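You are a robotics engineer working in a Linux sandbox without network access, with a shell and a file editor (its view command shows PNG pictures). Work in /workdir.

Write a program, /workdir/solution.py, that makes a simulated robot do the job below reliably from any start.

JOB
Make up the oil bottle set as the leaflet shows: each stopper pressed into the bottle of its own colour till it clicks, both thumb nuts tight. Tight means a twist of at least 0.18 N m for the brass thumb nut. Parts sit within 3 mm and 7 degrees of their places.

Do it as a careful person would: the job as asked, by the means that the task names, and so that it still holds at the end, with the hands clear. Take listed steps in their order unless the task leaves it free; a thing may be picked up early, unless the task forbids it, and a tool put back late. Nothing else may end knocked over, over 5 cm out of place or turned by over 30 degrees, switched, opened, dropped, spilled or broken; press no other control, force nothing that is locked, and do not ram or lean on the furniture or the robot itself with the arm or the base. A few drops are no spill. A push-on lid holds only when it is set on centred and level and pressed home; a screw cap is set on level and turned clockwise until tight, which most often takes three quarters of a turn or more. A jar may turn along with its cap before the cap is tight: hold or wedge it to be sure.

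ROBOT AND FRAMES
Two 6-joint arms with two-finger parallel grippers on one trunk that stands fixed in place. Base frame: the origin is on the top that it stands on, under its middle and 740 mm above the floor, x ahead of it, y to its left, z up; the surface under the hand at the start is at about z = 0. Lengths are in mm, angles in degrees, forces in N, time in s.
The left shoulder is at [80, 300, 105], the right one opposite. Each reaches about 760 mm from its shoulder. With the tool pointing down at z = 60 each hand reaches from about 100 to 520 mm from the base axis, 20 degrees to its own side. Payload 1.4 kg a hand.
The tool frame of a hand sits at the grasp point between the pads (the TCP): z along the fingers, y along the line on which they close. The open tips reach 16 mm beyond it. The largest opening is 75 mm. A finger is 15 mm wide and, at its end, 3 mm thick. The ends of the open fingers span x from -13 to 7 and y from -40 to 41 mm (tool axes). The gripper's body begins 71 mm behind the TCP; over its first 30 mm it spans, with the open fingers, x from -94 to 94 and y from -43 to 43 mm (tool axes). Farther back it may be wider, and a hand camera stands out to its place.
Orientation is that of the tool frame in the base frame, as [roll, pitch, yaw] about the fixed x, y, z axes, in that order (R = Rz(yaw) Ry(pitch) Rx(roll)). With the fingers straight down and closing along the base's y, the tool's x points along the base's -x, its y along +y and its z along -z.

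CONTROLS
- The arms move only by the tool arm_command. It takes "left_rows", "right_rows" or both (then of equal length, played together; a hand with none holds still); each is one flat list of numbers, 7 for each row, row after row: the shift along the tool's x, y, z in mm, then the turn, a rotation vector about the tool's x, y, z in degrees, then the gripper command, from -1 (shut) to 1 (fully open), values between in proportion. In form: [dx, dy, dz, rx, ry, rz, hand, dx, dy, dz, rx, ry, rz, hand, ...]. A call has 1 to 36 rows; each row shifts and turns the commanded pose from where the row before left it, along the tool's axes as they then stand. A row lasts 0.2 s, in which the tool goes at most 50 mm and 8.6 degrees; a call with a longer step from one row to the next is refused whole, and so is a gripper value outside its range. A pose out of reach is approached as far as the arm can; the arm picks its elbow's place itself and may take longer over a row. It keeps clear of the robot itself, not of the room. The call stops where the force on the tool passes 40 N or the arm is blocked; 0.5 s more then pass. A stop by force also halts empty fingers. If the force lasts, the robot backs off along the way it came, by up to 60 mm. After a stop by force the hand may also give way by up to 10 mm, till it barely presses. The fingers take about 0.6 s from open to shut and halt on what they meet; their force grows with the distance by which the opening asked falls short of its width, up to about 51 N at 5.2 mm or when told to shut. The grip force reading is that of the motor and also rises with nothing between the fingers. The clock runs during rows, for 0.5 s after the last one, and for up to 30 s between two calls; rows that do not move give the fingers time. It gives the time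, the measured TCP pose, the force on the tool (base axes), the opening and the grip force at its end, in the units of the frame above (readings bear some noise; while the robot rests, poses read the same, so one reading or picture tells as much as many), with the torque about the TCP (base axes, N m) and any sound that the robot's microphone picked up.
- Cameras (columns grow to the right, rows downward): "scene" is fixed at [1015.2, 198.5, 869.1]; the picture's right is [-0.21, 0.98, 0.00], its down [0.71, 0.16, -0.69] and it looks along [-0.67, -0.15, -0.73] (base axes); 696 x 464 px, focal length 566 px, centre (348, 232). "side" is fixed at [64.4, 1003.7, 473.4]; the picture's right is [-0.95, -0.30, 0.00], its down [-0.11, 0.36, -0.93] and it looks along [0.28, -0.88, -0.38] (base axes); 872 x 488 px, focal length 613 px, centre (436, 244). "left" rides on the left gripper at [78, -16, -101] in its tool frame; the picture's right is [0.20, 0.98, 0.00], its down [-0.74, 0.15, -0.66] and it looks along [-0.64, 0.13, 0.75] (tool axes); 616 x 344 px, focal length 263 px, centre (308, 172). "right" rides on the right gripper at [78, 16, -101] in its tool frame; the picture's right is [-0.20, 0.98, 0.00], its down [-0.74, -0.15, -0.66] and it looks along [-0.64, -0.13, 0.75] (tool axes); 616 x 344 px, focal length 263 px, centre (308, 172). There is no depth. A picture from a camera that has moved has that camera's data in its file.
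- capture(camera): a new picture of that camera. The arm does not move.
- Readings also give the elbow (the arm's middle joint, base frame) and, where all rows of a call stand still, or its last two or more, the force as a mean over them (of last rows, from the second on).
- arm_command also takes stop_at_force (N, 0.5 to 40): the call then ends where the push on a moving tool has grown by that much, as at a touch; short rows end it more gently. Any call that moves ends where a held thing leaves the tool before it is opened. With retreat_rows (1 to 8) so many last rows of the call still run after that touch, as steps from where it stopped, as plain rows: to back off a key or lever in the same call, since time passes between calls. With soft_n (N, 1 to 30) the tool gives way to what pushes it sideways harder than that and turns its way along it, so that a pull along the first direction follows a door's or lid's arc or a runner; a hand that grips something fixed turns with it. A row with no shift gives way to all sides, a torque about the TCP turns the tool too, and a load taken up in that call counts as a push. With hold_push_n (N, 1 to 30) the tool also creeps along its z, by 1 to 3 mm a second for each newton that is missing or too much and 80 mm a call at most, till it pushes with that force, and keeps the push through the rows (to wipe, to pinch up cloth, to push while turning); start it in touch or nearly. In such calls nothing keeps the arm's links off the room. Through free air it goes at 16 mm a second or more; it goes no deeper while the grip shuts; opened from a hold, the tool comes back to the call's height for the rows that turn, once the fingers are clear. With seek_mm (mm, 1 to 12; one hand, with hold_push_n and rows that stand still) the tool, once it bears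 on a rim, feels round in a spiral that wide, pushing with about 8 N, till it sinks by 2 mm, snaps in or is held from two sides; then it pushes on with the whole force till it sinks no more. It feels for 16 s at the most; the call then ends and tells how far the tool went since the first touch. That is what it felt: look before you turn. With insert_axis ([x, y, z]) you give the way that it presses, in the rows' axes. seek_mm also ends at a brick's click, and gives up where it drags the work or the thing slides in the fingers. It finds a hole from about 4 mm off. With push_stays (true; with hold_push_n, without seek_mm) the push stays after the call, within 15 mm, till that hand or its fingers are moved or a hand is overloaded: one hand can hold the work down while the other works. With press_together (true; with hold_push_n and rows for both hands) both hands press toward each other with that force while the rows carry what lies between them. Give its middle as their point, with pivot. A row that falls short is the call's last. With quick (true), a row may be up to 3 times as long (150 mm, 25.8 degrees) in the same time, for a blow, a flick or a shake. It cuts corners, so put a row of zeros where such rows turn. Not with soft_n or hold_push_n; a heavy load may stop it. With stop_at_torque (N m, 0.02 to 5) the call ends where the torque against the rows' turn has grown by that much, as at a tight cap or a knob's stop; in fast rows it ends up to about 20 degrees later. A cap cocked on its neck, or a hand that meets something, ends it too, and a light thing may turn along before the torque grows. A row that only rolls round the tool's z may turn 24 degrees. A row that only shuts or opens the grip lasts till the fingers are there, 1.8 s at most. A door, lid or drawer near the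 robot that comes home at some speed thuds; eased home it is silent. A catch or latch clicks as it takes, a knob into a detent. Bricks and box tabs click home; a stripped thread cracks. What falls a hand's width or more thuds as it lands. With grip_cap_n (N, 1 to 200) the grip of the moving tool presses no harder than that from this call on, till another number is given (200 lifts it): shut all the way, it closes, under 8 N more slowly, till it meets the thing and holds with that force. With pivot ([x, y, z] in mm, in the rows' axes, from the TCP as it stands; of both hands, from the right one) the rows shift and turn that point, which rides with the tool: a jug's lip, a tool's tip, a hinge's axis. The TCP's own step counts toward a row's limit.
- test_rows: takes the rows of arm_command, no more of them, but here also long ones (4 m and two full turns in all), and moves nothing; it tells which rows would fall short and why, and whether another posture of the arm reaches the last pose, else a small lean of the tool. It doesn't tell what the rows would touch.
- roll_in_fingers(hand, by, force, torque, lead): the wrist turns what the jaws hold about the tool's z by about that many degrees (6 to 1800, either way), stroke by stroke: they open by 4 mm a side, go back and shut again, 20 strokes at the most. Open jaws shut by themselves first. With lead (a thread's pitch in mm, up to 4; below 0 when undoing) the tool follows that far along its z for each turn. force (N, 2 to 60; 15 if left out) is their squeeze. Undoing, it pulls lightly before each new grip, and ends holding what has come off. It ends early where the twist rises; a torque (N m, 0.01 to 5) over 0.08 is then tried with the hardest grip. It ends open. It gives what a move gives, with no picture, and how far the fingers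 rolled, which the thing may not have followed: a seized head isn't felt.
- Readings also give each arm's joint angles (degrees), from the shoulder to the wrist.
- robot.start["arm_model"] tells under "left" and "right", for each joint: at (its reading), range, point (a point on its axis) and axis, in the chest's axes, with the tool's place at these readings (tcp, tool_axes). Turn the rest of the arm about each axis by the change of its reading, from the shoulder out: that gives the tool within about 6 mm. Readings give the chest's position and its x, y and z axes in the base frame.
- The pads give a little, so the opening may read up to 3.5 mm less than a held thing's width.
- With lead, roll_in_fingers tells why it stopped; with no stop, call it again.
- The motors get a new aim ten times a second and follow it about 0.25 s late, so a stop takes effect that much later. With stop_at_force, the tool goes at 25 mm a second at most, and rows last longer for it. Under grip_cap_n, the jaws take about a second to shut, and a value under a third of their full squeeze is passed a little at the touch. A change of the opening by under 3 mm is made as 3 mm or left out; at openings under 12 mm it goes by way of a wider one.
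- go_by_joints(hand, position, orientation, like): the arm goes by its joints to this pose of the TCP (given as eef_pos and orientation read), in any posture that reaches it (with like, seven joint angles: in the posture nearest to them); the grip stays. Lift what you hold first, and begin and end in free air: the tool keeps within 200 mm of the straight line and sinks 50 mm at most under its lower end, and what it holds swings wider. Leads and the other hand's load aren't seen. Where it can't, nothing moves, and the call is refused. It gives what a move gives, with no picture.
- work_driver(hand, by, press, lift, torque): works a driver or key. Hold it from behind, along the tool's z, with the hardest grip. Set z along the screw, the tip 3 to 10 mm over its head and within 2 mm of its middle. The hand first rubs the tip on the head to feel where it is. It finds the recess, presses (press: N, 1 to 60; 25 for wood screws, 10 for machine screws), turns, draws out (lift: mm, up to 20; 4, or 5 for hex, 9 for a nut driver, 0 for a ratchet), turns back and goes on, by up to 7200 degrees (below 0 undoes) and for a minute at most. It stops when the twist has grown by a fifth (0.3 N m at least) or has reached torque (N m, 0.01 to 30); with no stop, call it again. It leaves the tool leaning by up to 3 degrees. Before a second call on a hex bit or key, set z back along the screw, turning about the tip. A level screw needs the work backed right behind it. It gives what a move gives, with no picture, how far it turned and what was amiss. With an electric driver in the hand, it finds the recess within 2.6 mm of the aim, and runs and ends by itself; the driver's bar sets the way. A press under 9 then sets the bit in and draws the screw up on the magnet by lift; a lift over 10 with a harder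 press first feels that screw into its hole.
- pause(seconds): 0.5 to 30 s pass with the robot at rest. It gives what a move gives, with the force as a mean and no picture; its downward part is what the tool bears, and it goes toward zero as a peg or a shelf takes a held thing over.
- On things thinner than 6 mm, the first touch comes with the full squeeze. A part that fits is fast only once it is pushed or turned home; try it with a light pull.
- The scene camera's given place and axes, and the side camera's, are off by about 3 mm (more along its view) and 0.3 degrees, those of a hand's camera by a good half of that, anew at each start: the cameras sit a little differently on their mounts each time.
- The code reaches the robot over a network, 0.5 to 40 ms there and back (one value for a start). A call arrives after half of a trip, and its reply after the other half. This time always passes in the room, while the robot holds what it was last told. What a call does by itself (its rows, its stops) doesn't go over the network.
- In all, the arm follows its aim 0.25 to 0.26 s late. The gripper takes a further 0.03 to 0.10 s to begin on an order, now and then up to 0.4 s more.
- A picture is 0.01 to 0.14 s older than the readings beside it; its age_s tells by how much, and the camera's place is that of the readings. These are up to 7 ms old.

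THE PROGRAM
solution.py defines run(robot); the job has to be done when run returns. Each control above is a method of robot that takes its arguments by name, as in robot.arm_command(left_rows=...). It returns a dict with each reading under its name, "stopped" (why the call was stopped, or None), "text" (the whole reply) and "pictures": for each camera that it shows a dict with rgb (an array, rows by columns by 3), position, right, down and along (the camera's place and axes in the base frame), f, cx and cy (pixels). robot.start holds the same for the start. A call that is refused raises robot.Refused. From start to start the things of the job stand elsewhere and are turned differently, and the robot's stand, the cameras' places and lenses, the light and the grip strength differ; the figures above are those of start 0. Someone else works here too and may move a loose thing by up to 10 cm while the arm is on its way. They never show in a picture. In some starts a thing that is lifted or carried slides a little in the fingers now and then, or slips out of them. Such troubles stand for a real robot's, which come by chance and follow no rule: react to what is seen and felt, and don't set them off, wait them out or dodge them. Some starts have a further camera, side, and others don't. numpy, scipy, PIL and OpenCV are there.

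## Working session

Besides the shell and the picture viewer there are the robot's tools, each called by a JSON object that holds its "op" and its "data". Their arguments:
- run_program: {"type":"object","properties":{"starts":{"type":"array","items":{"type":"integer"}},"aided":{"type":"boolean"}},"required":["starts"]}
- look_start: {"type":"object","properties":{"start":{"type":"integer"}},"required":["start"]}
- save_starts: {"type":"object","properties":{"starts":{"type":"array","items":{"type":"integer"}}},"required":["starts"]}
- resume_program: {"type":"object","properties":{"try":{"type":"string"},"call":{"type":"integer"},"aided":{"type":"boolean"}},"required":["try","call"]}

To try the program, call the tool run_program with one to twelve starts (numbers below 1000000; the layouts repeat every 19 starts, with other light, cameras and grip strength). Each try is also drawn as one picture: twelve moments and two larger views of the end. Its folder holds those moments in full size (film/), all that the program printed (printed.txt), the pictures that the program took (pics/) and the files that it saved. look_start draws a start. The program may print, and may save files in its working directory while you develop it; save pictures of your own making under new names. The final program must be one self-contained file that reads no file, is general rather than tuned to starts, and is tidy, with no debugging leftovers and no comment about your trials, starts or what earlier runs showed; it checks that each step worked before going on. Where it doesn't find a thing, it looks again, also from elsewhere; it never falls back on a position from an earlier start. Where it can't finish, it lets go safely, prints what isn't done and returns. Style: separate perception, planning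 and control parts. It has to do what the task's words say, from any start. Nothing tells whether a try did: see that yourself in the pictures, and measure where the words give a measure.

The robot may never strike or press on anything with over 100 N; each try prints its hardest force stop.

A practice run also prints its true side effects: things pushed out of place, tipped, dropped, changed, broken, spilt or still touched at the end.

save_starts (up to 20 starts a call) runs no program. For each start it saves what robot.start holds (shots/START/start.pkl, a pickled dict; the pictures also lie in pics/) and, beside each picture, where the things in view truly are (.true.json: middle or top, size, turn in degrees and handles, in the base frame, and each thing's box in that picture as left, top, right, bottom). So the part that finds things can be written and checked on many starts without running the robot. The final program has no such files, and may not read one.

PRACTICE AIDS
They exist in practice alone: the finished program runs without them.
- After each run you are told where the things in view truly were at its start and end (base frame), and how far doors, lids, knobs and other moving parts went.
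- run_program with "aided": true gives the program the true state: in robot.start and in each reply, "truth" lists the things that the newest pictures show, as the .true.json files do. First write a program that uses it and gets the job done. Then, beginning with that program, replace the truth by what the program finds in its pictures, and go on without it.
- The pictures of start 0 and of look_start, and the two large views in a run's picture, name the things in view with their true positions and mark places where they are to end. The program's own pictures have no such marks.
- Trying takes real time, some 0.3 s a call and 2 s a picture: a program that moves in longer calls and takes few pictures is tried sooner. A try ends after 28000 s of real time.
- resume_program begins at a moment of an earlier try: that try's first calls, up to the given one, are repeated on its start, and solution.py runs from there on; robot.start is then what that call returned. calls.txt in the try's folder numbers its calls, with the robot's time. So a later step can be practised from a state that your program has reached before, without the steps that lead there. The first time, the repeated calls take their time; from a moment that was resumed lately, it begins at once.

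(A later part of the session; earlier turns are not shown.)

View /workdir/v/b.jpg

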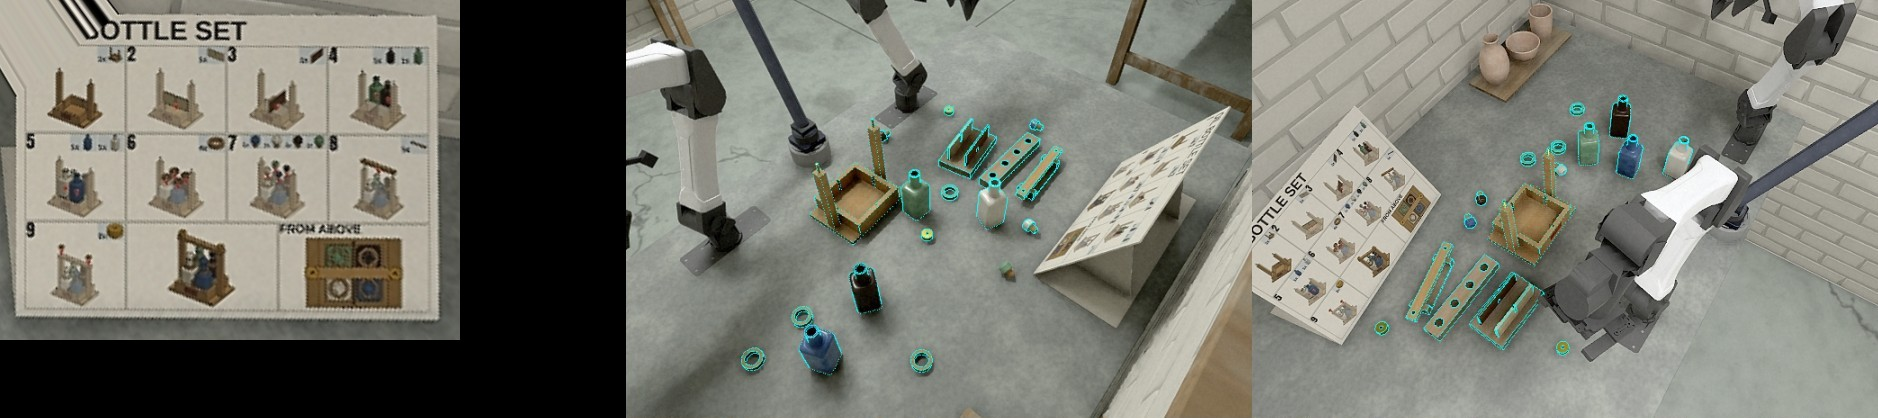

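```bash
cd /workdir && ls && wc -l src/*.py dev/*.py && cat src/a_head.py src/b_shapes.py
```

```text
dev
pics
runs
shots
solution.py
src
start0
v
   105 src/a_head.py
   307 src/b_shapes.py
   120 src/c_arm.py
   169 src/d_belief.py
   292 src/e_vision.py
   234 src/f_world.py
    71 src/h_control.py
    67 dev/base0.py
    39 dev/boxpose.py
    47 dev/col1.py
     7 dev/crop.py
    28 dev/det1.py
    19 dev/dv.py
    20 dev/err1.py
    30 dev/err2.py
    91 dev/fit1.py
    34 dev/fit2.py
    18 dev/fs1.py
    41 dev/fs2.py
    77 dev/fs3.py
    16 dev/g1.py
    19 dev/g2.py
    18 dev/g3.py
    14 dev/kin0.py
     3 dev/lib.py
    13 dev/m.py
    17 dev/mont.py
    12 dev/ortho.py
    24 dev/rec.py
    13 dev/shapes1.py
    36 dev/shapes2.py
    12 dev/sv.py
     1 dev/tmp_paint.py
    13 dev/tr.py
  2027 total
"""Makes up the oil bottle set."""
import functools
import itertools

import cv2
import numpy as np
from scipy.linalg import block_diag
from scipy.spatial import ConvexHull
from scipy.spatial.transform import Rotation

# ======================================================================
# Geometry
# ======================================================================
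RAD = np.pi / 180
UP = np.array([0.0, 0.0, 1.0])


def unit(v):
    v = np.asarray(v, float)
    return v / np.maximum(np.linalg.norm(v, axis=-1, keepdims=True), 1e-12)


def dot(a, b):
    return (a * b).sum(-1)


def rot(vector):
    return Rotation.from_rotvec(np.array(vector, float)).as_matrix()


def rotvec(matrix):
    return Rotation.from_matrix(matrix).as_rotvec()


def frame(rotation=None, place=(0, 0, 0)):
    """A 4 x 4 pose (or a stack of them)."""
    rotation = np.eye(3) if rotation is None else rotation
    place = np.asarray(place, float)
    pose = np.zeros(np.broadcast_shapes(rotation.shape[:-2], place.shape[:-1]) + (4, 4))
    pose[..., :3, :3] = rotation
    pose[..., :3, 3] = place
    pose[..., 3, 3] = 1
    return pose


def shift(x=0.0, y=0.0, z=0.0):
    return frame(None, (x, y, z))


def turn(axis, angle):
    """The pose of a turn about coordinate axis 0, 1 or 2."""
    pose = np.zeros(np.shape(angle) + (4, 4)) + np.eye(4)
    i, j = (axis + 1) % 3, (axis + 2) % 3
    pose[..., i, i] = pose[..., j, j] = np.cos(angle)
    pose[..., j, i], pose[..., i, j] = np.sin(angle), -np.sin(angle)
    return pose


def inverse(pose):
    back = np.swapaxes(pose[..., :3, :3], -1, -2)
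    return frame(back, -(back @ pose[..., :3, 3:])[..., 0])


def carry(pose, points):
    """Points taken from a pose's own axes into those of its parent."""
    points = np.asarray(points, float)
    if points.ndim == 1:
        return pose[..., :3, :3] @ points + pose[..., :3, 3]
    return points @ np.swapaxes(pose[..., :3, :3], -1, -2) + pose[..., None, :3, 3]


def nudged(pose, step):
    """The pose after a step (turn, shift) given in its own axes."""
    return pose @ frame(rot(step[:3]), step[3:])


def step_between(first, second):
    """The step (turn, shift) in the first pose's axes that leads to the second."""
    change = inverse(first) @ second
    return np.concatenate([rotvec(change[..., :3, :3]), change[..., :3, 3]], -1)


def yaw_of(pose):
    return np.arctan2(pose[1, 0], pose[0, 0])


def wrapped(angle, period=2 * np.pi):
    return (angle + period / 2) % period - period / 2


def adjoint(pose):
    """Takes a step in a pose's own axes into those of its parent."""
    rotation = pose[:3, :3]
    return np.block([[rotation, np.zeros((3, 3))],
                     [np.cross(pose[:3, 3], rotation.T).T, rotation]])


def spread(degrees, millimetres):
    """The covariance of a step with these standard deviations."""
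    return np.diag(np.r_[np.ones(3) * degrees * RAD, np.ones(3) * millimetres] ** 2)


def moved(pose, by):
    """The pose shifted along its parent's axes."""
    return frame(None, by) @ pose
# ======================================================================
# Shapes of the parts
# ======================================================================
class Solid:
    """A convex piece of a shape."""

    def __init__(self, points):
        self.points = np.asarray(points, float)
        planes = ConvexHull(self.points).equations
        self.planes = planes[np.unique(planes.round(4), axis=0, return_index=True)[1]]
        self.middle = (self.points.min(0) + self.points.max(0)) / 2
        self.radius = np.linalg.norm(self.points - self.middle, axis=1).max()

    def depth(self, points):
        """About the distance of points from the surface, below zero inside."""
        return (points @ self.planes[:, :3].T + self.planes[:, 3]).max(-1)

    def hides(self, points, eye, grow):
        """Which points the piece, grown by so many mm, hides from the eye."""
        sight = eye - points
        part = np.clip(dot(self.middle - points, sight) / dot(sight, sight), 0, 1)
        miss = points + part[:, None] * sight - self.middle
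        hidden = dot(miss, miss) < (self.radius + abs(grow)) ** 2
        if hidden.any():
            start = points[hidden] @ self.planes[:, :3].T + self.planes[:, 3] - grow
            rate = sight[hidden] @ self.planes[:, :3].T
            cross = -start / np.where(np.abs(rate) < 1e-9, 1e-9, rate)
            enter = np.where(rate <= -1e-9, cross, 0).max(1)
            leave = np.where(rate > -1e-9, cross, 1).min(1)
            hidden[hidden] = np.maximum(enter, 0) < np.minimum(leave, 1)
        return hidden


def corners(low, high):
    return np.array(list(itertools.product(*zip(low, high))), float)


def circle(count):
    angle = (np.arange(count) + 0.5) * 2 * np.pi / count
    return np.stack([np.cos(angle), np.sin(angle), 0 * angle], 1)


def section(count, square):
    """Outward directions round a circle or a rounded square, and the square's own points."""
    out = circle(count)
    if not square:
        return out, 0 * out
    corner, flat = out[:count // 4:2], np.linspace(0.8, -0.8, 7)[:, None]
    out = np.vstack([corner, 0 * flat + (0, 1, 0)])
    flat = np.vstack([np.sign(corner), flat * (1, 0, 0) + (0, 1, 0)])
    return [np.vstack(carry(turn(2, np.arange(4) * np.pi / 2), part)) for part in (out, flat)]


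def mirrored(low, high, axes=(0, 1)):
    signs = itertools.product(*[(1, -1) if k in axes else (1,) for k in range(3)])
    return [(np.multiply(low, sign), np.multiply(high, sign)) for sign in signs]


class Shape:
    """Solids, sharp edges and smooth skins of a thing, in its own axes.

    An edge sample is a row of point, tangent, the normals of its two faces and
    its paint.  A skin is a grid of points with their normals."""

    def __init__(self):
        self.solids, self.skins = [], []
        self.edges = np.zeros((0, 13))

    def _edge(self, points, tangent, first, second, paint):
        rows = np.broadcast_arrays(points, tangent, first, second)
        rows = np.hstack([*rows, np.full((len(points), 1), PAINTS.index(paint))])
        self.edges = np.vstack([self.edges, rows])

    def boxes(self, boxes, paint, spacing=3.0):
        """Adds boxes (low corner, high corner) as one piece, without seams."""
        solids = [Solid(corners(*box)) for box in boxes]
        self.solids += solids
        axes = np.eye(3)
        for box, along, sides in itertools.product(boxes, range(3), np.ndindex(2, 2)):
            low, high = np.sort(np.array(box, float), axis=0)
            count = max(1, int((high - low)[along] / spacing))
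            points = np.zeros((count, 3))
            points[:, along] = low[along] + (np.arange(count) + 0.5) * (high - low)[along] / count
            normals = []
            for axis, side in zip(((along + 1) % 3, (along + 2) % 3), sides):
                points[:, axis] = (low, high)[side][axis]
                normals.append(axes[axis] * (2 * side - 1))
            filled = [np.min([s.depth(points + 0.2 * (a * normals[0] + b * normals[1]))
                              for s in solids], 0) < 0 for a, b in ((1, -1), (-1, 1), (1, 1))]
            self._edge(points[~np.any(filled, 0)], axes[along], *normals, paint)
            for k in (0, 1):
                hollow = filled[k] & filled[2] & ~filled[1 - k]
                self._edge(points[hollow], axes[along], -normals[k], normals[1 - k], "crease")
        return self

    def rim(self, radius, z, first, second, paint, at=(0, 0, 0), square=0.0):
        """Adds a round edge between two faces with normals (outward, up)."""
        out, flat = section(4 * int(np.clip(radius * 0.8, 4, 14)), square)
        points = np.add(at, radius * out + square * flat + z * UP)
        faces = [out * a + UP * b for a, b in (first, second)]
        self._edge(points, np.cross(UP, out), *faces, paint)
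        return self

    def turned(self, profile, paint, at=(0, 0, 0)):
        """Adds a turned body.  Its profile runs up the outside in rows of radius, height
        and, where the section is a rounded square, half the length of its flats."""
        rows = np.array([(*row, 0)[:3] for row in profile], float)
        run = np.diff(rows, axis=0)
        normal = unit(np.stack([run[:, 1], -run[:, 0] - run[:, 2]], 1))
        sharp = dot(normal[:-1], normal[1:]) < np.cos(48 * RAD)
        for k in np.flatnonzero(sharp):
            convex = normal[k, 0] * normal[k + 1, 1] > normal[k, 1] * normal[k + 1, 0]
            self.rim(*rows[k + 1, :2], normal[k], normal[k + 1], paint if convex else "crease",
                     at, rows[k + 1, 2])
        out, flat = section(48, rows[:, 2].any())
        for piece in np.split(np.arange(len(run)), np.flatnonzero(sharp) + 1):
            levels = []
            for k in piece:
                count = max(2, int(np.hypot(*run[k, :2]) / 2.0))
                levels += [rows[k] + run[k] * (n + 0.5) / count for n in range(count)]
            radius, z, square = np.array(levels).T[:, :, None, None]
            if np.ptp(z) > 1 and radius.max() > 0 and run[piece, 1].sum() > 0:
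                grid = np.add(at, radius * out + square * flat + z * UP)
                rise = np.gradient(grid, axis=0)
                self.skins.append((grid, unit(np.cross(np.cross(UP, out), rise)),
                                   PAINTS.index(paint)))
        return self

    def plug(self, profile, at=(0, 0, 0)):
        """Adds the convex solid round a turned profile."""
        out = circle(16)
        self.solids.append(Solid(np.vstack([
            np.add(at, row[0] * out + row[1] * UP + (*row, 0)[2] * np.sign(out))
            for row in profile])))
        return self

    def tube(self, inner, outer, low, high):
        out = circle(12)
        for pair in zip(out, np.roll(out, 1, 0)):
            self.solids.append(Solid([r * o + z * UP for o in pair for r in (inner * 1.03, outer)
                                      for z in (low, high)]))
        return self

    def join(self, other, at):
        """Adds the solids and sharp edges of another shape."""
        self.solids += [Solid(solid.points + at) for solid in other.solids]
        self.edges = np.vstack([self.edges, other.edges + np.r_[at, np.zeros(10)]])
        return self

    def outline(self, eye):
        """The edges that face an eye: points, the normals of the planes through them and the
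        eye (pointing off the thing), their paints, and whether each lies on the silhouette."""
        points, tangent, first, second = (self.edges[:, k:k + 3] for k in (0, 3, 6, 9))
        paint = self.edges[:, 12].astype(int)
        sight = unit(eye - points)
        facing = np.stack([dot(first, sight), dot(second, sight)])
        hollow = paint == PAINTS.index("crease")
        seen = np.where(hollow, facing.min(0) > 0.15, facing.max(0) > 0.02)
        seen &= (facing.min(0) < 0.02) | (facing.min(0) > 0.12)
        across = np.cross(tangent, sight)
        seen &= dot(across, across) > 0.04
        across = unit(across) * np.where(dot(across, first + second) < 0, -1, 1)[:, None]
        found = [(points[seen], across[seen], paint[seen], (facing.min(0) < 0.02)[seen])]
        for grid, normal, colour in self.skins:
            lean = dot(normal, eye - grid)
            for axis in (0, 1):
                here = np.nonzero(lean * np.roll(lean, -1, axis) < 0)
                if axis == 0:
                    here = tuple(index[here[0] < len(lean) - 1] for index in here)
                beside = list(here)
                beside[axis] = (here[axis] + 1) % lean.shape[axis]
                beside = tuple(beside)
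                part = (lean[here] / (lean[here] - lean[beside]))[:, None]
                found.append((grid[here] + part * (grid[beside] - grid[here]),
                              unit(normal[here] + part * (normal[beside] - normal[here])),
                              np.full(len(part), colour), np.ones(len(part), bool)))
        return [np.concatenate(column) for column in zip(*found)]


PAINTS = ("crease", "oak", "beech", "brass", "pale", "dark", "green", "blue", "black", "white")
STUDS = (-82, 82)


def caddy_shape():
    boxes = [((-94, -68, 0), (94, 68, 9)),
             *mirrored((2.6, 57, 1), (68, 68, 45)), *mirrored((-9, 62.6, 1), (9, 68, 45), [1]),
             *mirrored((57, 3.4, 1), (68, 68, 45)), *mirrored((62.6, -9, 1), (68, 9, 45), [0]),
             *mirrored((73.4, -10.5, 1), (90.8, 10.5, 184.2), [0])]
    shape, stud = Shape().boxes(boxes, "oak"), [(2.8, 184.2), (2.8, 209), (0, 209)]
    for x in STUDS:
        shape.turned(stud, "brass", (x, 0, 0)).plug(stud[:2], (x, 0, 0))
    return shape


def bottle_shape(paint):
    body = [(7.5, 2.5, 17.3), (7.5, 81, 17.3), (7.6, 85.5, 16.6), (8.5, 89, 13), (12, 94.5, 1.5)]
    neck = [(11.8, 97), (11.8, 128), (8.5, 128), (8.5, 100)]
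    return (Shape().turned([(0, 2.5, 17.3), *body, *neck], paint).plug(body)
            .tube(8.5, 11.8, 92, 128))


def ring_shape(inner, outer, low, high, paint):
    middle = (inner, (low + high) / 2)
    profile = [middle, (inner, low), (outer, low), (outer, high), (inner, high), middle]
    return Shape().turned(profile, paint).tube(inner, outer, low, high)


def stopper_shape(paint):
    head, cork = [(13.1, 0), (13.1, 12.8), (8.5, 17.6)], [(5.9, -16), (7.9, -12.6), (7.9, 0)]
    return (Shape().turned([(7.9, 0), *head, (0, 18)], paint).turned([(0, -16), *cork], "oak")
            .plug(head).plug(cork))


def divider_shape(half, slot, band, paint):
    return Shape().boxes([((-61.5, -half, band[0]), (61.5, half, band[1])),
                          *mirrored((slot, -half, 0), (61.5, half, 56), [0])], paint)


def bar_shape(size, holes, radius, paint):
    shape = Shape().boxes([(np.multiply(size, (-0.5, -0.5, 0)), np.multiply(size, (0.5, 0.5, 1)))],
                          paint)
    for x in holes:
        shape.rim(radius, size[2], (0, 1), (-1, 0), paint, (x, 0, 0))
    return shape


def rest_shape():
    return Shape().boxes([((-66.7, -21.7, 0), (66.7, 21.7, 4)),
                          *mirrored((53.2, -21.7, 1), (66.7, 21.7, 23), [0])], "beech")



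def leaflet_shape():
    shape = Shape().boxes([((-210, 0, 0), (210, 2, 297))], "white", 8)
    return shape.join(Shape().boxes([((61, -0.5, 18), (178, 0, 94))], "oak", 5), (0, 0, 0))


class Kind:
    """A sort of thing.

    hull: boxes (low corner, high corner, radius of the upright edges) that hold it.
    rests: its poses on the table, but for their place and turn.
    turns: how many turns about its own z look alike.
    mark: a point of it and the paint that shows there."""

    def __init__(self, shape, hull, turns, mark, rests=(np.eye(4),), carries=()):
        self.shape, self.turns, self.mark, self.rests = shape, turns, mark, rests
        low, high, self.rounding = (np.array(column, float) for column in zip(*hull))
        self.middles, self.halves = (low + high) / 2, np.abs(high - low) / 2
        self.bounds = corners((self.middles - self.halves).min(0), (self.middles + self.halves).max(0))
        self.middle, self.size = self.bounds.mean(0), np.linalg.norm(np.ptp(self.bounds, axis=0))
        self.carries, self.loaded = carries, Shape().join(shape, (0, 0, 0)) if carries else shape
        for name, at in carries:
            self.loaded.join(KINDS[name].shape, at)

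    def distance(self, points):
        """How far points in its axes lie outside the hull."""
        out = np.abs(points[..., None, :] - self.middles) - self.halves
        flat = out[..., :2] + self.rounding[:, None]
        flat = (np.linalg.norm(np.maximum(flat, 0), axis=-1) + np.minimum(flat.max(-1), 0)
                - self.rounding)
        high = out[..., 2]
        return (np.hypot(np.maximum(flat, 0), np.maximum(high, 0))
                + np.minimum(np.maximum(flat, high), 0)).min(-1)


def block(x, y, low, high, rounding=0, at=0):
    return (at - x, -y, low), (at + x, y, high), rounding


def disc(radius, low, high, at=0):
    return block(radius, radius, low, high, radius, at)


COLOURS = ("black", "green", "blue", "white")
KINDS = {}
KINDS["caddy"] = Kind(caddy_shape(), [
    block(94, 68, 0, 9), *[(*box, 0) for box in mirrored((57, -68, 0), (68, 68, 45), [0])
                           + mirrored((-68, 57, 0), (68, 68, 45), [1])],
    *[block(9, 10.5, 0, 184.2, 0, x) for x in STUDS], *[disc(3, 184, 209, x) for x in STUDS]],
    2, ((0, 0, 30), "oak"))
KINDS["pale divider"] = Kind(divider_shape(3, 2.6, (0, 28), "pale"), [block(61.5, 3, 0, 56)],
                             2, ((0, 0, 20), "pale"), [shift(z=3) @ turn(0, np.pi / 2)])
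KINDS["dark divider"] = Kind(divider_shape(2, 3.6, (28, 56), "dark"), [block(61.5, 2, 0, 56)],
                             2, ((0, 0, 36), "dark"), [shift(z=2) @ turn(0, np.pi / 2)])
KINDS["handle"] = Kind(bar_shape((192, 22, 12), STUDS, 4, "oak"), [block(96, 11, 0, 12)],
                       2, ((0, 0, 6), "oak"))
KINDS["rack"] = Kind(bar_shape((150, 90, 20), (), 0, "beech"), [block(75, 45, 0, 20)],
                     1, ((0, 0, 20), "beech"),
                     carries=(("pale divider", (0, -24, 6)), ("dark divider", (0, 24, 6))))
KINDS["rest"] = Kind(rest_shape(), [block(67, 22, 0, 4), block(7, 22, 0, 23, 0, -60),
                                    block(7, 22, 0, 23, 0, 60)],
                     2, ((0, 0, 29), "oak"), carries=(("handle", (0, 0, 23)),))
KINDS["block"] = Kind(bar_shape((210, 40, 24), (-78, -26, 26, 78), 9.5, "beech"),
                      [block(105, 20, 0, 24)], 2, ((0, 0, 24), "beech"))
KINDS["leaflet"] = Kind(leaflet_shape(), [((-212, -2, -5), (212, 30, 300), 0)],
                        1, ((120, 0, 56), "oak"), [turn(0, -30 * RAD)])
KINDS["collar"] = Kind(ring_shape(13.8, 19.9, 0, 11, "oak"), [disc(20, 0, 11)], 24, ((0, 0, 8), "oak"))
KINDS["nut"] = Kind(ring_shape(3.2, 12.7, 4, 16, "brass"), [disc(13, 0, 16)], 24, ((0, 0, 12), "brass"))
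for _colour in COLOURS:
    KINDS[_colour + " bottle"] = Kind(
        bottle_shape(_colour), [block(25, 25, 0, 87, 7), block(19, 19, 80, 93, 10), disc(12, 90, 128)],
        4, ((0, 0, 50), _colour))
    KINDS[_colour + " stopper"] = Kind(
        stopper_shape(_colour), [disc(13.2, 0, 18), disc(8, -16, 0)], 24,
        ((0, 0, -8), "oak") if _colour in ("white", "black") else ((0, 0, 8), _colour),
        [shift(z=13.5) @ turn(1, 93 * RAD)])
```

```bash
cd /workdir && cat src/c_arm.py src/d_belief.py src/h_control.py
```

```text
# ======================================================================
# The arms' geometry
# ======================================================================
SIDES = {"left": 1, "right": -1}
JOINT_AXES = (2, 1, 1, 1, 0, 2)
JOINT_POINTS = np.array([[60, 0, 0], [80, 0, 105], [80, 0, 369.05], [325, 0, 429],
                         [325, 0, 355], [325, 0, 355]])
TOOL_AT_ZERO = frame(np.diag([-1.0, 1.0, -1.0]), (281, 0, 188.7))
JOINT_LOW = np.array([-148, -88, -88, -178, -88, -118]) * RAD
JOINT_HIGH = np.array([148, 118, 85, -2, 88, 118]) * RAD
LINK_MASSES = ((1, (80, 0, 240), 1.2), (2, (210, 0, 415), 1.0), (3, (335, 0, 400), 0.45),
               (4, (325, 0, 340), 0.4), (5, (320, 0, 270), 0.7))


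def link_poses(side, joints):
    """How far each link is moved from its place at zero angles."""
    pose, poses = shift(y=300 * side), []
    for k, (axis, point) in enumerate(zip(JOINT_AXES, JOINT_POINTS)):
        step = turn(axis, joints[..., k])
        step[..., :3, 3] = point - step[..., :3, :3] @ point
        pose = pose @ step
        poses.append(pose)
    return poses


def tool_pose(side, joints):
    return link_poses(side, joints)[-1] @ TOOL_AT_ZERO


def joints_for(side, pose):
    """The joint angles for a tool pose, whatever their ranges; NaN out of reach."""
    wrist = carry(pose @ inverse(TOOL_AT_ZERO), JOINT_POINTS[5]) - (60, 300 * side, 0)
    swing = np.arctan2(wrist[..., 1], wrist[..., 0])
    rest = (turn(2, -swing) @ pose @ inverse(TOOL_AT_ZERO))[..., :3, :3]
    pitch = np.arctan2(rest[..., 0, 2], rest[..., 2, 2])
    out = np.hypot(wrist[..., 0], wrist[..., 1]) + 74 * np.sin(pitch) - 20
    up = wrist[..., 2] + 74 * np.cos(pitch) - 105
    upper, fore = 264.05, np.hypot(245, 59.95)
    bend = (out ** 2 + up ** 2 - upper ** 2 - fore ** 2) / (2 * upper * fore)
    bend = np.arccos(np.where(np.abs(bend) < 0.99, bend, np.nan))
    lift = np.arctan2(out, up) - np.arctan2(fore * np.sin(bend), upper + fore * np.cos(bend))
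    elbow = bend - np.arctan2(245, 59.95)
    return np.stack([swing, lift, elbow, wrapped(pitch - lift - elbow + 1.5) - 1.5,
                     np.arcsin(np.clip(-rest[..., 1, 2], -1, 1)),
                     np.arctan2(rest[..., 1, 0], rest[..., 1, 1])], -1)


def joint_room(joints):
    """The least distance of a joint from the end of its range; far below zero out of reach."""
    return np.nan_to_num(np.minimum(joints - JOINT_LOW, JOINT_HIGH - joints).min(-1), nan=-9)


def joint_effects(side, joints):
    """The tool's step, in its own axes, for a turn of each joint."""
    links = link_poses(side, joints)
    back = inverse(links[-1] @ TOOL_AT_ZERO)
    return np.stack([adjoint(back @ link @ shift(*point))[:, axis]
                     for link, axis, point in zip(links, JOINT_AXES, JOINT_POINTS)], 1)


def weight_torques(side, joints):
    """The torque of the arm's own weight at each joint, in N m."""
    links = link_poses(side, joints)
    torques = np.zeros(joints.shape)
    total = moment = 0
    for k, place, mass in LINK_MASSES[::-1]:
        total, moment = total + mass, moment + mass * carry(links[k], place)
        lever = moment - total * carry(links[k], JOINT_POINTS[k])
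        axis = links[k][..., :3, JOINT_AXES[k]]
        torques[..., k] = 0.00981 * (axis[..., 1] * lever[..., 0] - axis[..., 0] * lever[..., 1])
    return torques


def finger_corners(opening, side):
    """The corners of one finger in the tool's axes."""
    return np.array([(x, side * (opening / 2 + y), z) for x, inner, outer, z in (
        (7, 0, 2.5, 12), (-5, 0, 2.5, 12), (7, 1, 6, -16), (-30, 1, 6, -16),
        (7, 3, 23, -54), (-62, 3, 23, -54), (7, 3, 23, -72), (-62, 3, 23, -72))
        for y in (inner, outer)])


def gripper_solids(opening):
    """What of the gripper blocks its own camera's view."""
    reach = max(opening / 2 + 23, 44)
    return [Solid(finger_corners(opening, -1)), Solid(finger_corners(opening, 1)),
            Solid(corners((-90, -reach, -90), (7, reach, -66)))]


def chain_of_balls(start, end, count, radius):
    return np.c_[np.linspace(start, end, count), np.full(count, radius)]


LINK_BALLS = (
    (1, chain_of_balls((80, 0, 140), (80, 0, 369), 7, 48)),
    (2, np.vstack([chain_of_balls((100, 0, 400), (140, 0, 429), 2, 50),
                   chain_of_balls((180, 0, 429), (325, 0, 429), 5, 45)])),
    (3, np.array([(375, 0, 400, 40), (375, 0, 355, 42), (395, 0, 355, 42)])),
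    (4, np.array([(325, 0, 355, 42)])))


@functools.lru_cache(64)
def hand_balls(side, opening):
    """Balls (middle, radius) that cover a hand, in the tool's axes, with a little to spare."""
    balls = [chain_of_balls((-44, 0, -105), (-44, 0, -140), 2, 36), [(-82, 0, -97, 20)],
             chain_of_balls((-5, 0, -120), (65, -14 * side, -113), 5, 14), [(87, -18 * side, -111, 21)]]
    balls += [chain_of_balls((-80, y, -75), (-4, y, -75), 5, 16) for y in (-33, -11, 11, 33)]
    for z, back, half, count in ((13.5, -4, 1.6, 4), (7, -8, 2.2, 4), (0, -13, 2.8, 5),
                                 (-8, -19, 3.4, 5), (-17, -25, 4.5, 5), (-28, -33, 7, 4),
                                 (-41, -42, 10, 4), (-57, -85, 13, 6)):
        y = opening / 2 + half - 0.04 * z
        balls += [chain_of_balls((8 - half, s * y, z), (back, s * y, z), count, half) for s in (-1, 1)]
    return np.vstack(balls)


def arm_balls(side, joints, held):
    """The middles and radii of the balls over an arm's links and of those that its tool holds."""
    links = link_poses(side, joints)
    parts = [(links[k], balls) for k, balls in LINK_BALLS] + [(links[5] @ TOOL_AT_ZERO, held)]
    return (np.concatenate([carry(pose, balls[:, :3]) for pose, balls in parts], -2),
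            np.concatenate([balls[:, 3] for _, balls in parts]))
# ======================================================================
# Perception: what is known about the arms, the cameras and the things
# ======================================================================
class Belief:
    """One Kalman filter over the errors of all poses."""

    def __init__(self):
        self.covariance = np.zeros((0, 0))
        self.nodes = []

    def enrol(self, node, covariance):
        start = len(self.covariance)
        self.covariance = block_diag(self.covariance, covariance)
        self.nodes.append(node)
        return slice(start, len(self.covariance))

    def between(self, first, second):
        """The second node's pose in the first's axes (None: the room's), and its derivative."""
        pose, change = second.locate()
        if first is None:
            return pose, change
        base, base_change = first.locate()
        pose = inverse(base) @ pose
        return pose, change - adjoint(inverse(pose)) @ base_change

    def expect(self, first, second):
        """The second node's pose in the first's axes, and its covariance."""
        pose, change = self.between(first, second)
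        return pose, change @ self.covariance @ change.T

    def observe(self, first, second, pose, information, pull=np.zeros(6)):
        """Takes in a measured pose of the second node in the first's axes.  A step x from
        that pose costs x information x / 2 - pull x."""
        total = np.zeros(len(self.covariance))
        for _ in range(3):
            now, change = self.between(first, second)
            shared = self.covariance @ change.T
            gain = shared @ np.linalg.inv(np.eye(6) + information @ change @ shared)
            step = gain @ (pull - information @ (step_between(pose, now) - change @ total)) - total
            total += step
            for node in self.nodes:
                node.correct(step[node.slot])
            if np.abs(change @ step)[:3].max() < 0.3 * RAD:
                break
        self.covariance -= gain @ information @ shared.T
        self.covariance = (self.covariance + self.covariance.T) / 2

    def loosen(self, node, covariance):
        self.covariance[node.slot, node.slot] += covariance

    def reset(self, node, parent, pose, covariance):
        node.parent, node.pose = parent, pose
        self.covariance[node.slot] = self.covariance[:, node.slot] = 0
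        self.loosen(node, covariance)

    def hand_over(self, node, parent):
        """From now on the node rides on this parent."""
        node.pose, change = self.between(parent, node)
        node.parent = parent
        self.covariance[node.slot] = change @ self.covariance
        self.covariance[:, node.slot] = self.covariance @ change.T


class Node:
    """A pose in the filter.  It rides on its parent, or stands in the room."""

    def __init__(self, belief, parent, pose, covariance):
        self.belief, self.parent, self.pose = belief, parent, pose
        self.slot = belief.enrol(self, covariance)

    def locate(self):
        """The pose in the room, and its derivative by the filter's state."""
        if self.parent is None:
            pose, change = self.pose, np.zeros((6, len(self.belief.covariance)))
        else:
            pose, change = self.parent.locate()
            pose, change = pose @ self.pose, adjoint(inverse(self.pose)) @ change
        change[:, self.slot] += np.eye(6)
        return pose, change

    def where(self):
        return self.pose if self.parent is None else self.parent.where() @ self.pose

    def correct(self, step):
        if step.any():
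            self.pose = nudged(self.pose, step)


class Arm:
    """An arm's readings, and by how much its tool truly lies off them.

    The errors are, six of each: the joints' zeros, their sag under weight, their slack
    (which changes as they move), the base's pose and the tool's pose (which has slack too)."""

    ZERO = np.array([2.5, 1.5, 0.7, 1.8, 2.8, 1.8]) * RAD
    SAG = np.array([0, 0.09, 0.15, 0.3, 0.6, 0]) * RAD
    SLACK = np.r_[np.array([0.1, 0.1, 0.1, 0.15, 0.2, 0.25]) * RAD, [0.05 * RAD] * 3, [0.7] * 3]

    def __init__(self, belief, name, readings):
        self.belief, self.name, self.side = belief, name, SIDES[name]
        self.errors = np.r_[np.zeros(6), self.SAG, np.zeros(18)]
        self.slot = belief.enrol(self, block_diag(
            np.diag(np.r_[self.ZERO, 0.7 * self.SAG] ** 2), spread(0.35, 2.5),
            np.diag(self.SLACK ** 2)))
        self.joints = self.memo = None
        self.read(readings)

    def read(self, readings):
        """Takes in new readings; the slack is the less known the farther the joints went."""
        value = {key[len(self.name) + 1:]: item for key, item in readings.items()
                 if key.startswith(self.name + "_")}
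        joints = (np.array(value["joint angles"])[[0, 1, 3, 4, 5, 6]] - (0, 0, 90, 90, 90, 0)) * RAD
        joints *= (-self.side, 1, 1, 1, self.side, self.side)
        if self.joints is not None:
            way = np.linalg.norm(joints - self.joints) / RAD
            self.unsettle(way / 40 + min(way, 2) / 25)
        self.joints, self.memo = joints, None
        self.reading = frame(Rotation.from_euler("xyz", value["orientation"], degrees=True)
                             .as_matrix(), value["eef_pos"])
        self.opening, self.force = value["opening"], np.array(value["force"])
        self.torque = np.array(value["wrist_torque"])

    def unsettle(self, amount):
        kept = np.exp(-amount)
        slack = slice(self.slot.start + 18, self.slot.stop)
        self.errors[18:] *= kept
        self.belief.covariance[slack] *= kept
        self.belief.covariance[:, slack] *= kept
        self.belief.covariance[slack, slack] += np.diag(self.SLACK ** 2) * (1 - kept ** 2)
        self.memo = None

    def bent(self, joints):
        """The true angles at these readings."""
        zero, sag, _, slack, _ = self.errors.reshape(5, 6)
        return joints + zero + sag * weight_torques(self.side, joints) + slack

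    def base(self):
        return nudged(shift(300), self.errors[12:18]) @ shift(-300)

    def tool_at(self, joints):
        return nudged(self.base() @ tool_pose(self.side, self.bent(joints)), self.errors[24:])

    def joints_to(self, pose):
        """The readings at which the tool truly has this pose."""
        pose = inverse(self.base()) @ pose @ inverse(nudged(np.eye(4), self.errors[24:]))
        true = joints = joints_for(self.side, pose)
        for _ in range(2):
            known = np.nan_to_num(joints)
            joints = true + known - self.bent(known)
        return joints

    def where(self):
        if self.memo is None:
            self.memo = (self.tool_at(self.joints) @ inverse(tool_pose(self.side, self.joints))
                         @ self.reading)
        return self.memo

    def locate(self):
        pose = self.where()
        effects = joint_effects(self.side, self.bent(self.joints))
        change = np.zeros((6, len(self.belief.covariance)))
        change[:, self.slot] = np.hstack([
            effects, effects * weight_torques(self.side, self.joints),
            adjoint(inverse(pose) @ shift(300)), effects, np.eye(6)])
        return pose, change

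    def correct(self, step):
        self.errors += step
        self.memo = None
# ======================================================================
# Control: driving the arms
# ======================================================================
class Hand:
    """Drives one arm through joint angles, given as its readings should show them."""

    def __init__(self, robot, world, arm):
        self.robot, self.world, self.arm = robot, world, arm
        self.aim, self.width = arm.reading.copy(), 75.0
        self.middle, self.play = np.zeros(6), np.full(6, 0.22 * RAD)
        self.heading = np.zeros(6)

    def joints(self):
        return joints_for(self.arm.side, self.arm.reading)

    def command(self):
        return joints_for(self.arm.side, self.aim)

    def send(self, aims, width=None, **options):
        """Plays commanded tool poses, one a row."""
        self.width = float(np.clip(self.width if width is None else width, 0, 75))
        steps = []
        for aim in aims:
            size = step_between(self.aim, aim)
            count = int(max(np.linalg.norm(size[:3]) / (8.4 * RAD), np.linalg.norm(size[3:]) / 49)) + 1
            for left in range(count, 0, -1):
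                step = step_between(self.aim, aim) / left
                steps.append(np.r_[step[3:], step[:3] / RAD, self.width / 37.5 - 1])
                self.aim = nudged(self.aim, step)
        for first in range(0, len(steps), 36):
            rows = np.ravel(steps[first:first + 36]).tolist()
            reply = self.robot.arm_command(**{self.arm.name + "_rows": rows}, **options)
            self.world.read(reply)
            if reply["stopped"]:
                self.aim = self.arm.reading.copy()
                break
        return reply

    def travel(self, path, width=None):
        """Goes briskly through waypoints, easing into each."""
        rows, start = [], self.command()
        for end in np.asarray(path):
            poses = tool_pose(self.arm.side, np.linspace(start, end, 12))
            steps = step_between(poses[:-1], poses[1:])
            count = int(17 * max(np.linalg.norm(steps[:, :3], axis=1).max() / (8 * RAD),
                                 np.linalg.norm(steps[:, 3:], axis=1).max() / 40)) + 2
            part = np.linspace(0, 1, count + 1)[1:, None]
            rows += list(start + (end - start) * part ** 2 * (3 - 2 * part))
            start = end
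        self.heading[:] = self.middle[:] = 0
        return self.send(tool_pose(self.arm.side, np.array(rows + rows[-1:])), width)

    def creep(self, targets, width=None, free=True, **options):
        """Goes slowly through joint angles, leading each joint by its friction."""
        start, before = self.joints(), self.heading
        lead, last, rows = self.command() - start, start, []
        for target in targets:
            way = np.sign(target - last) * (np.abs(target - last) > 0.035 * RAD)
            self.heading = np.where(way, way, self.heading)
            lead = np.where(way, self.middle + self.play * way, lead)
            last = np.where(way, target, last)
            rows.append(last + lead)
        reply = self.send(tool_pose(self.arm.side, np.array(rows + rows[-1:])), width, **options)
        if free and not reply["stopped"]:
            middle = self.command() - self.joints() - self.play * self.heading
            went = (self.joints() - start) * self.heading > 0.08 * RAD
            wider = went * (before * self.heading < 0) * (middle - self.middle) * self.heading
            wider = np.clip(self.play + 0.2 * wider, 0.08 * RAD, 0.5 * RAD) - self.play
            self.play += wider
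            self.middle = np.where(last != start, middle - wider * self.heading, self.middle)
        return reply
```

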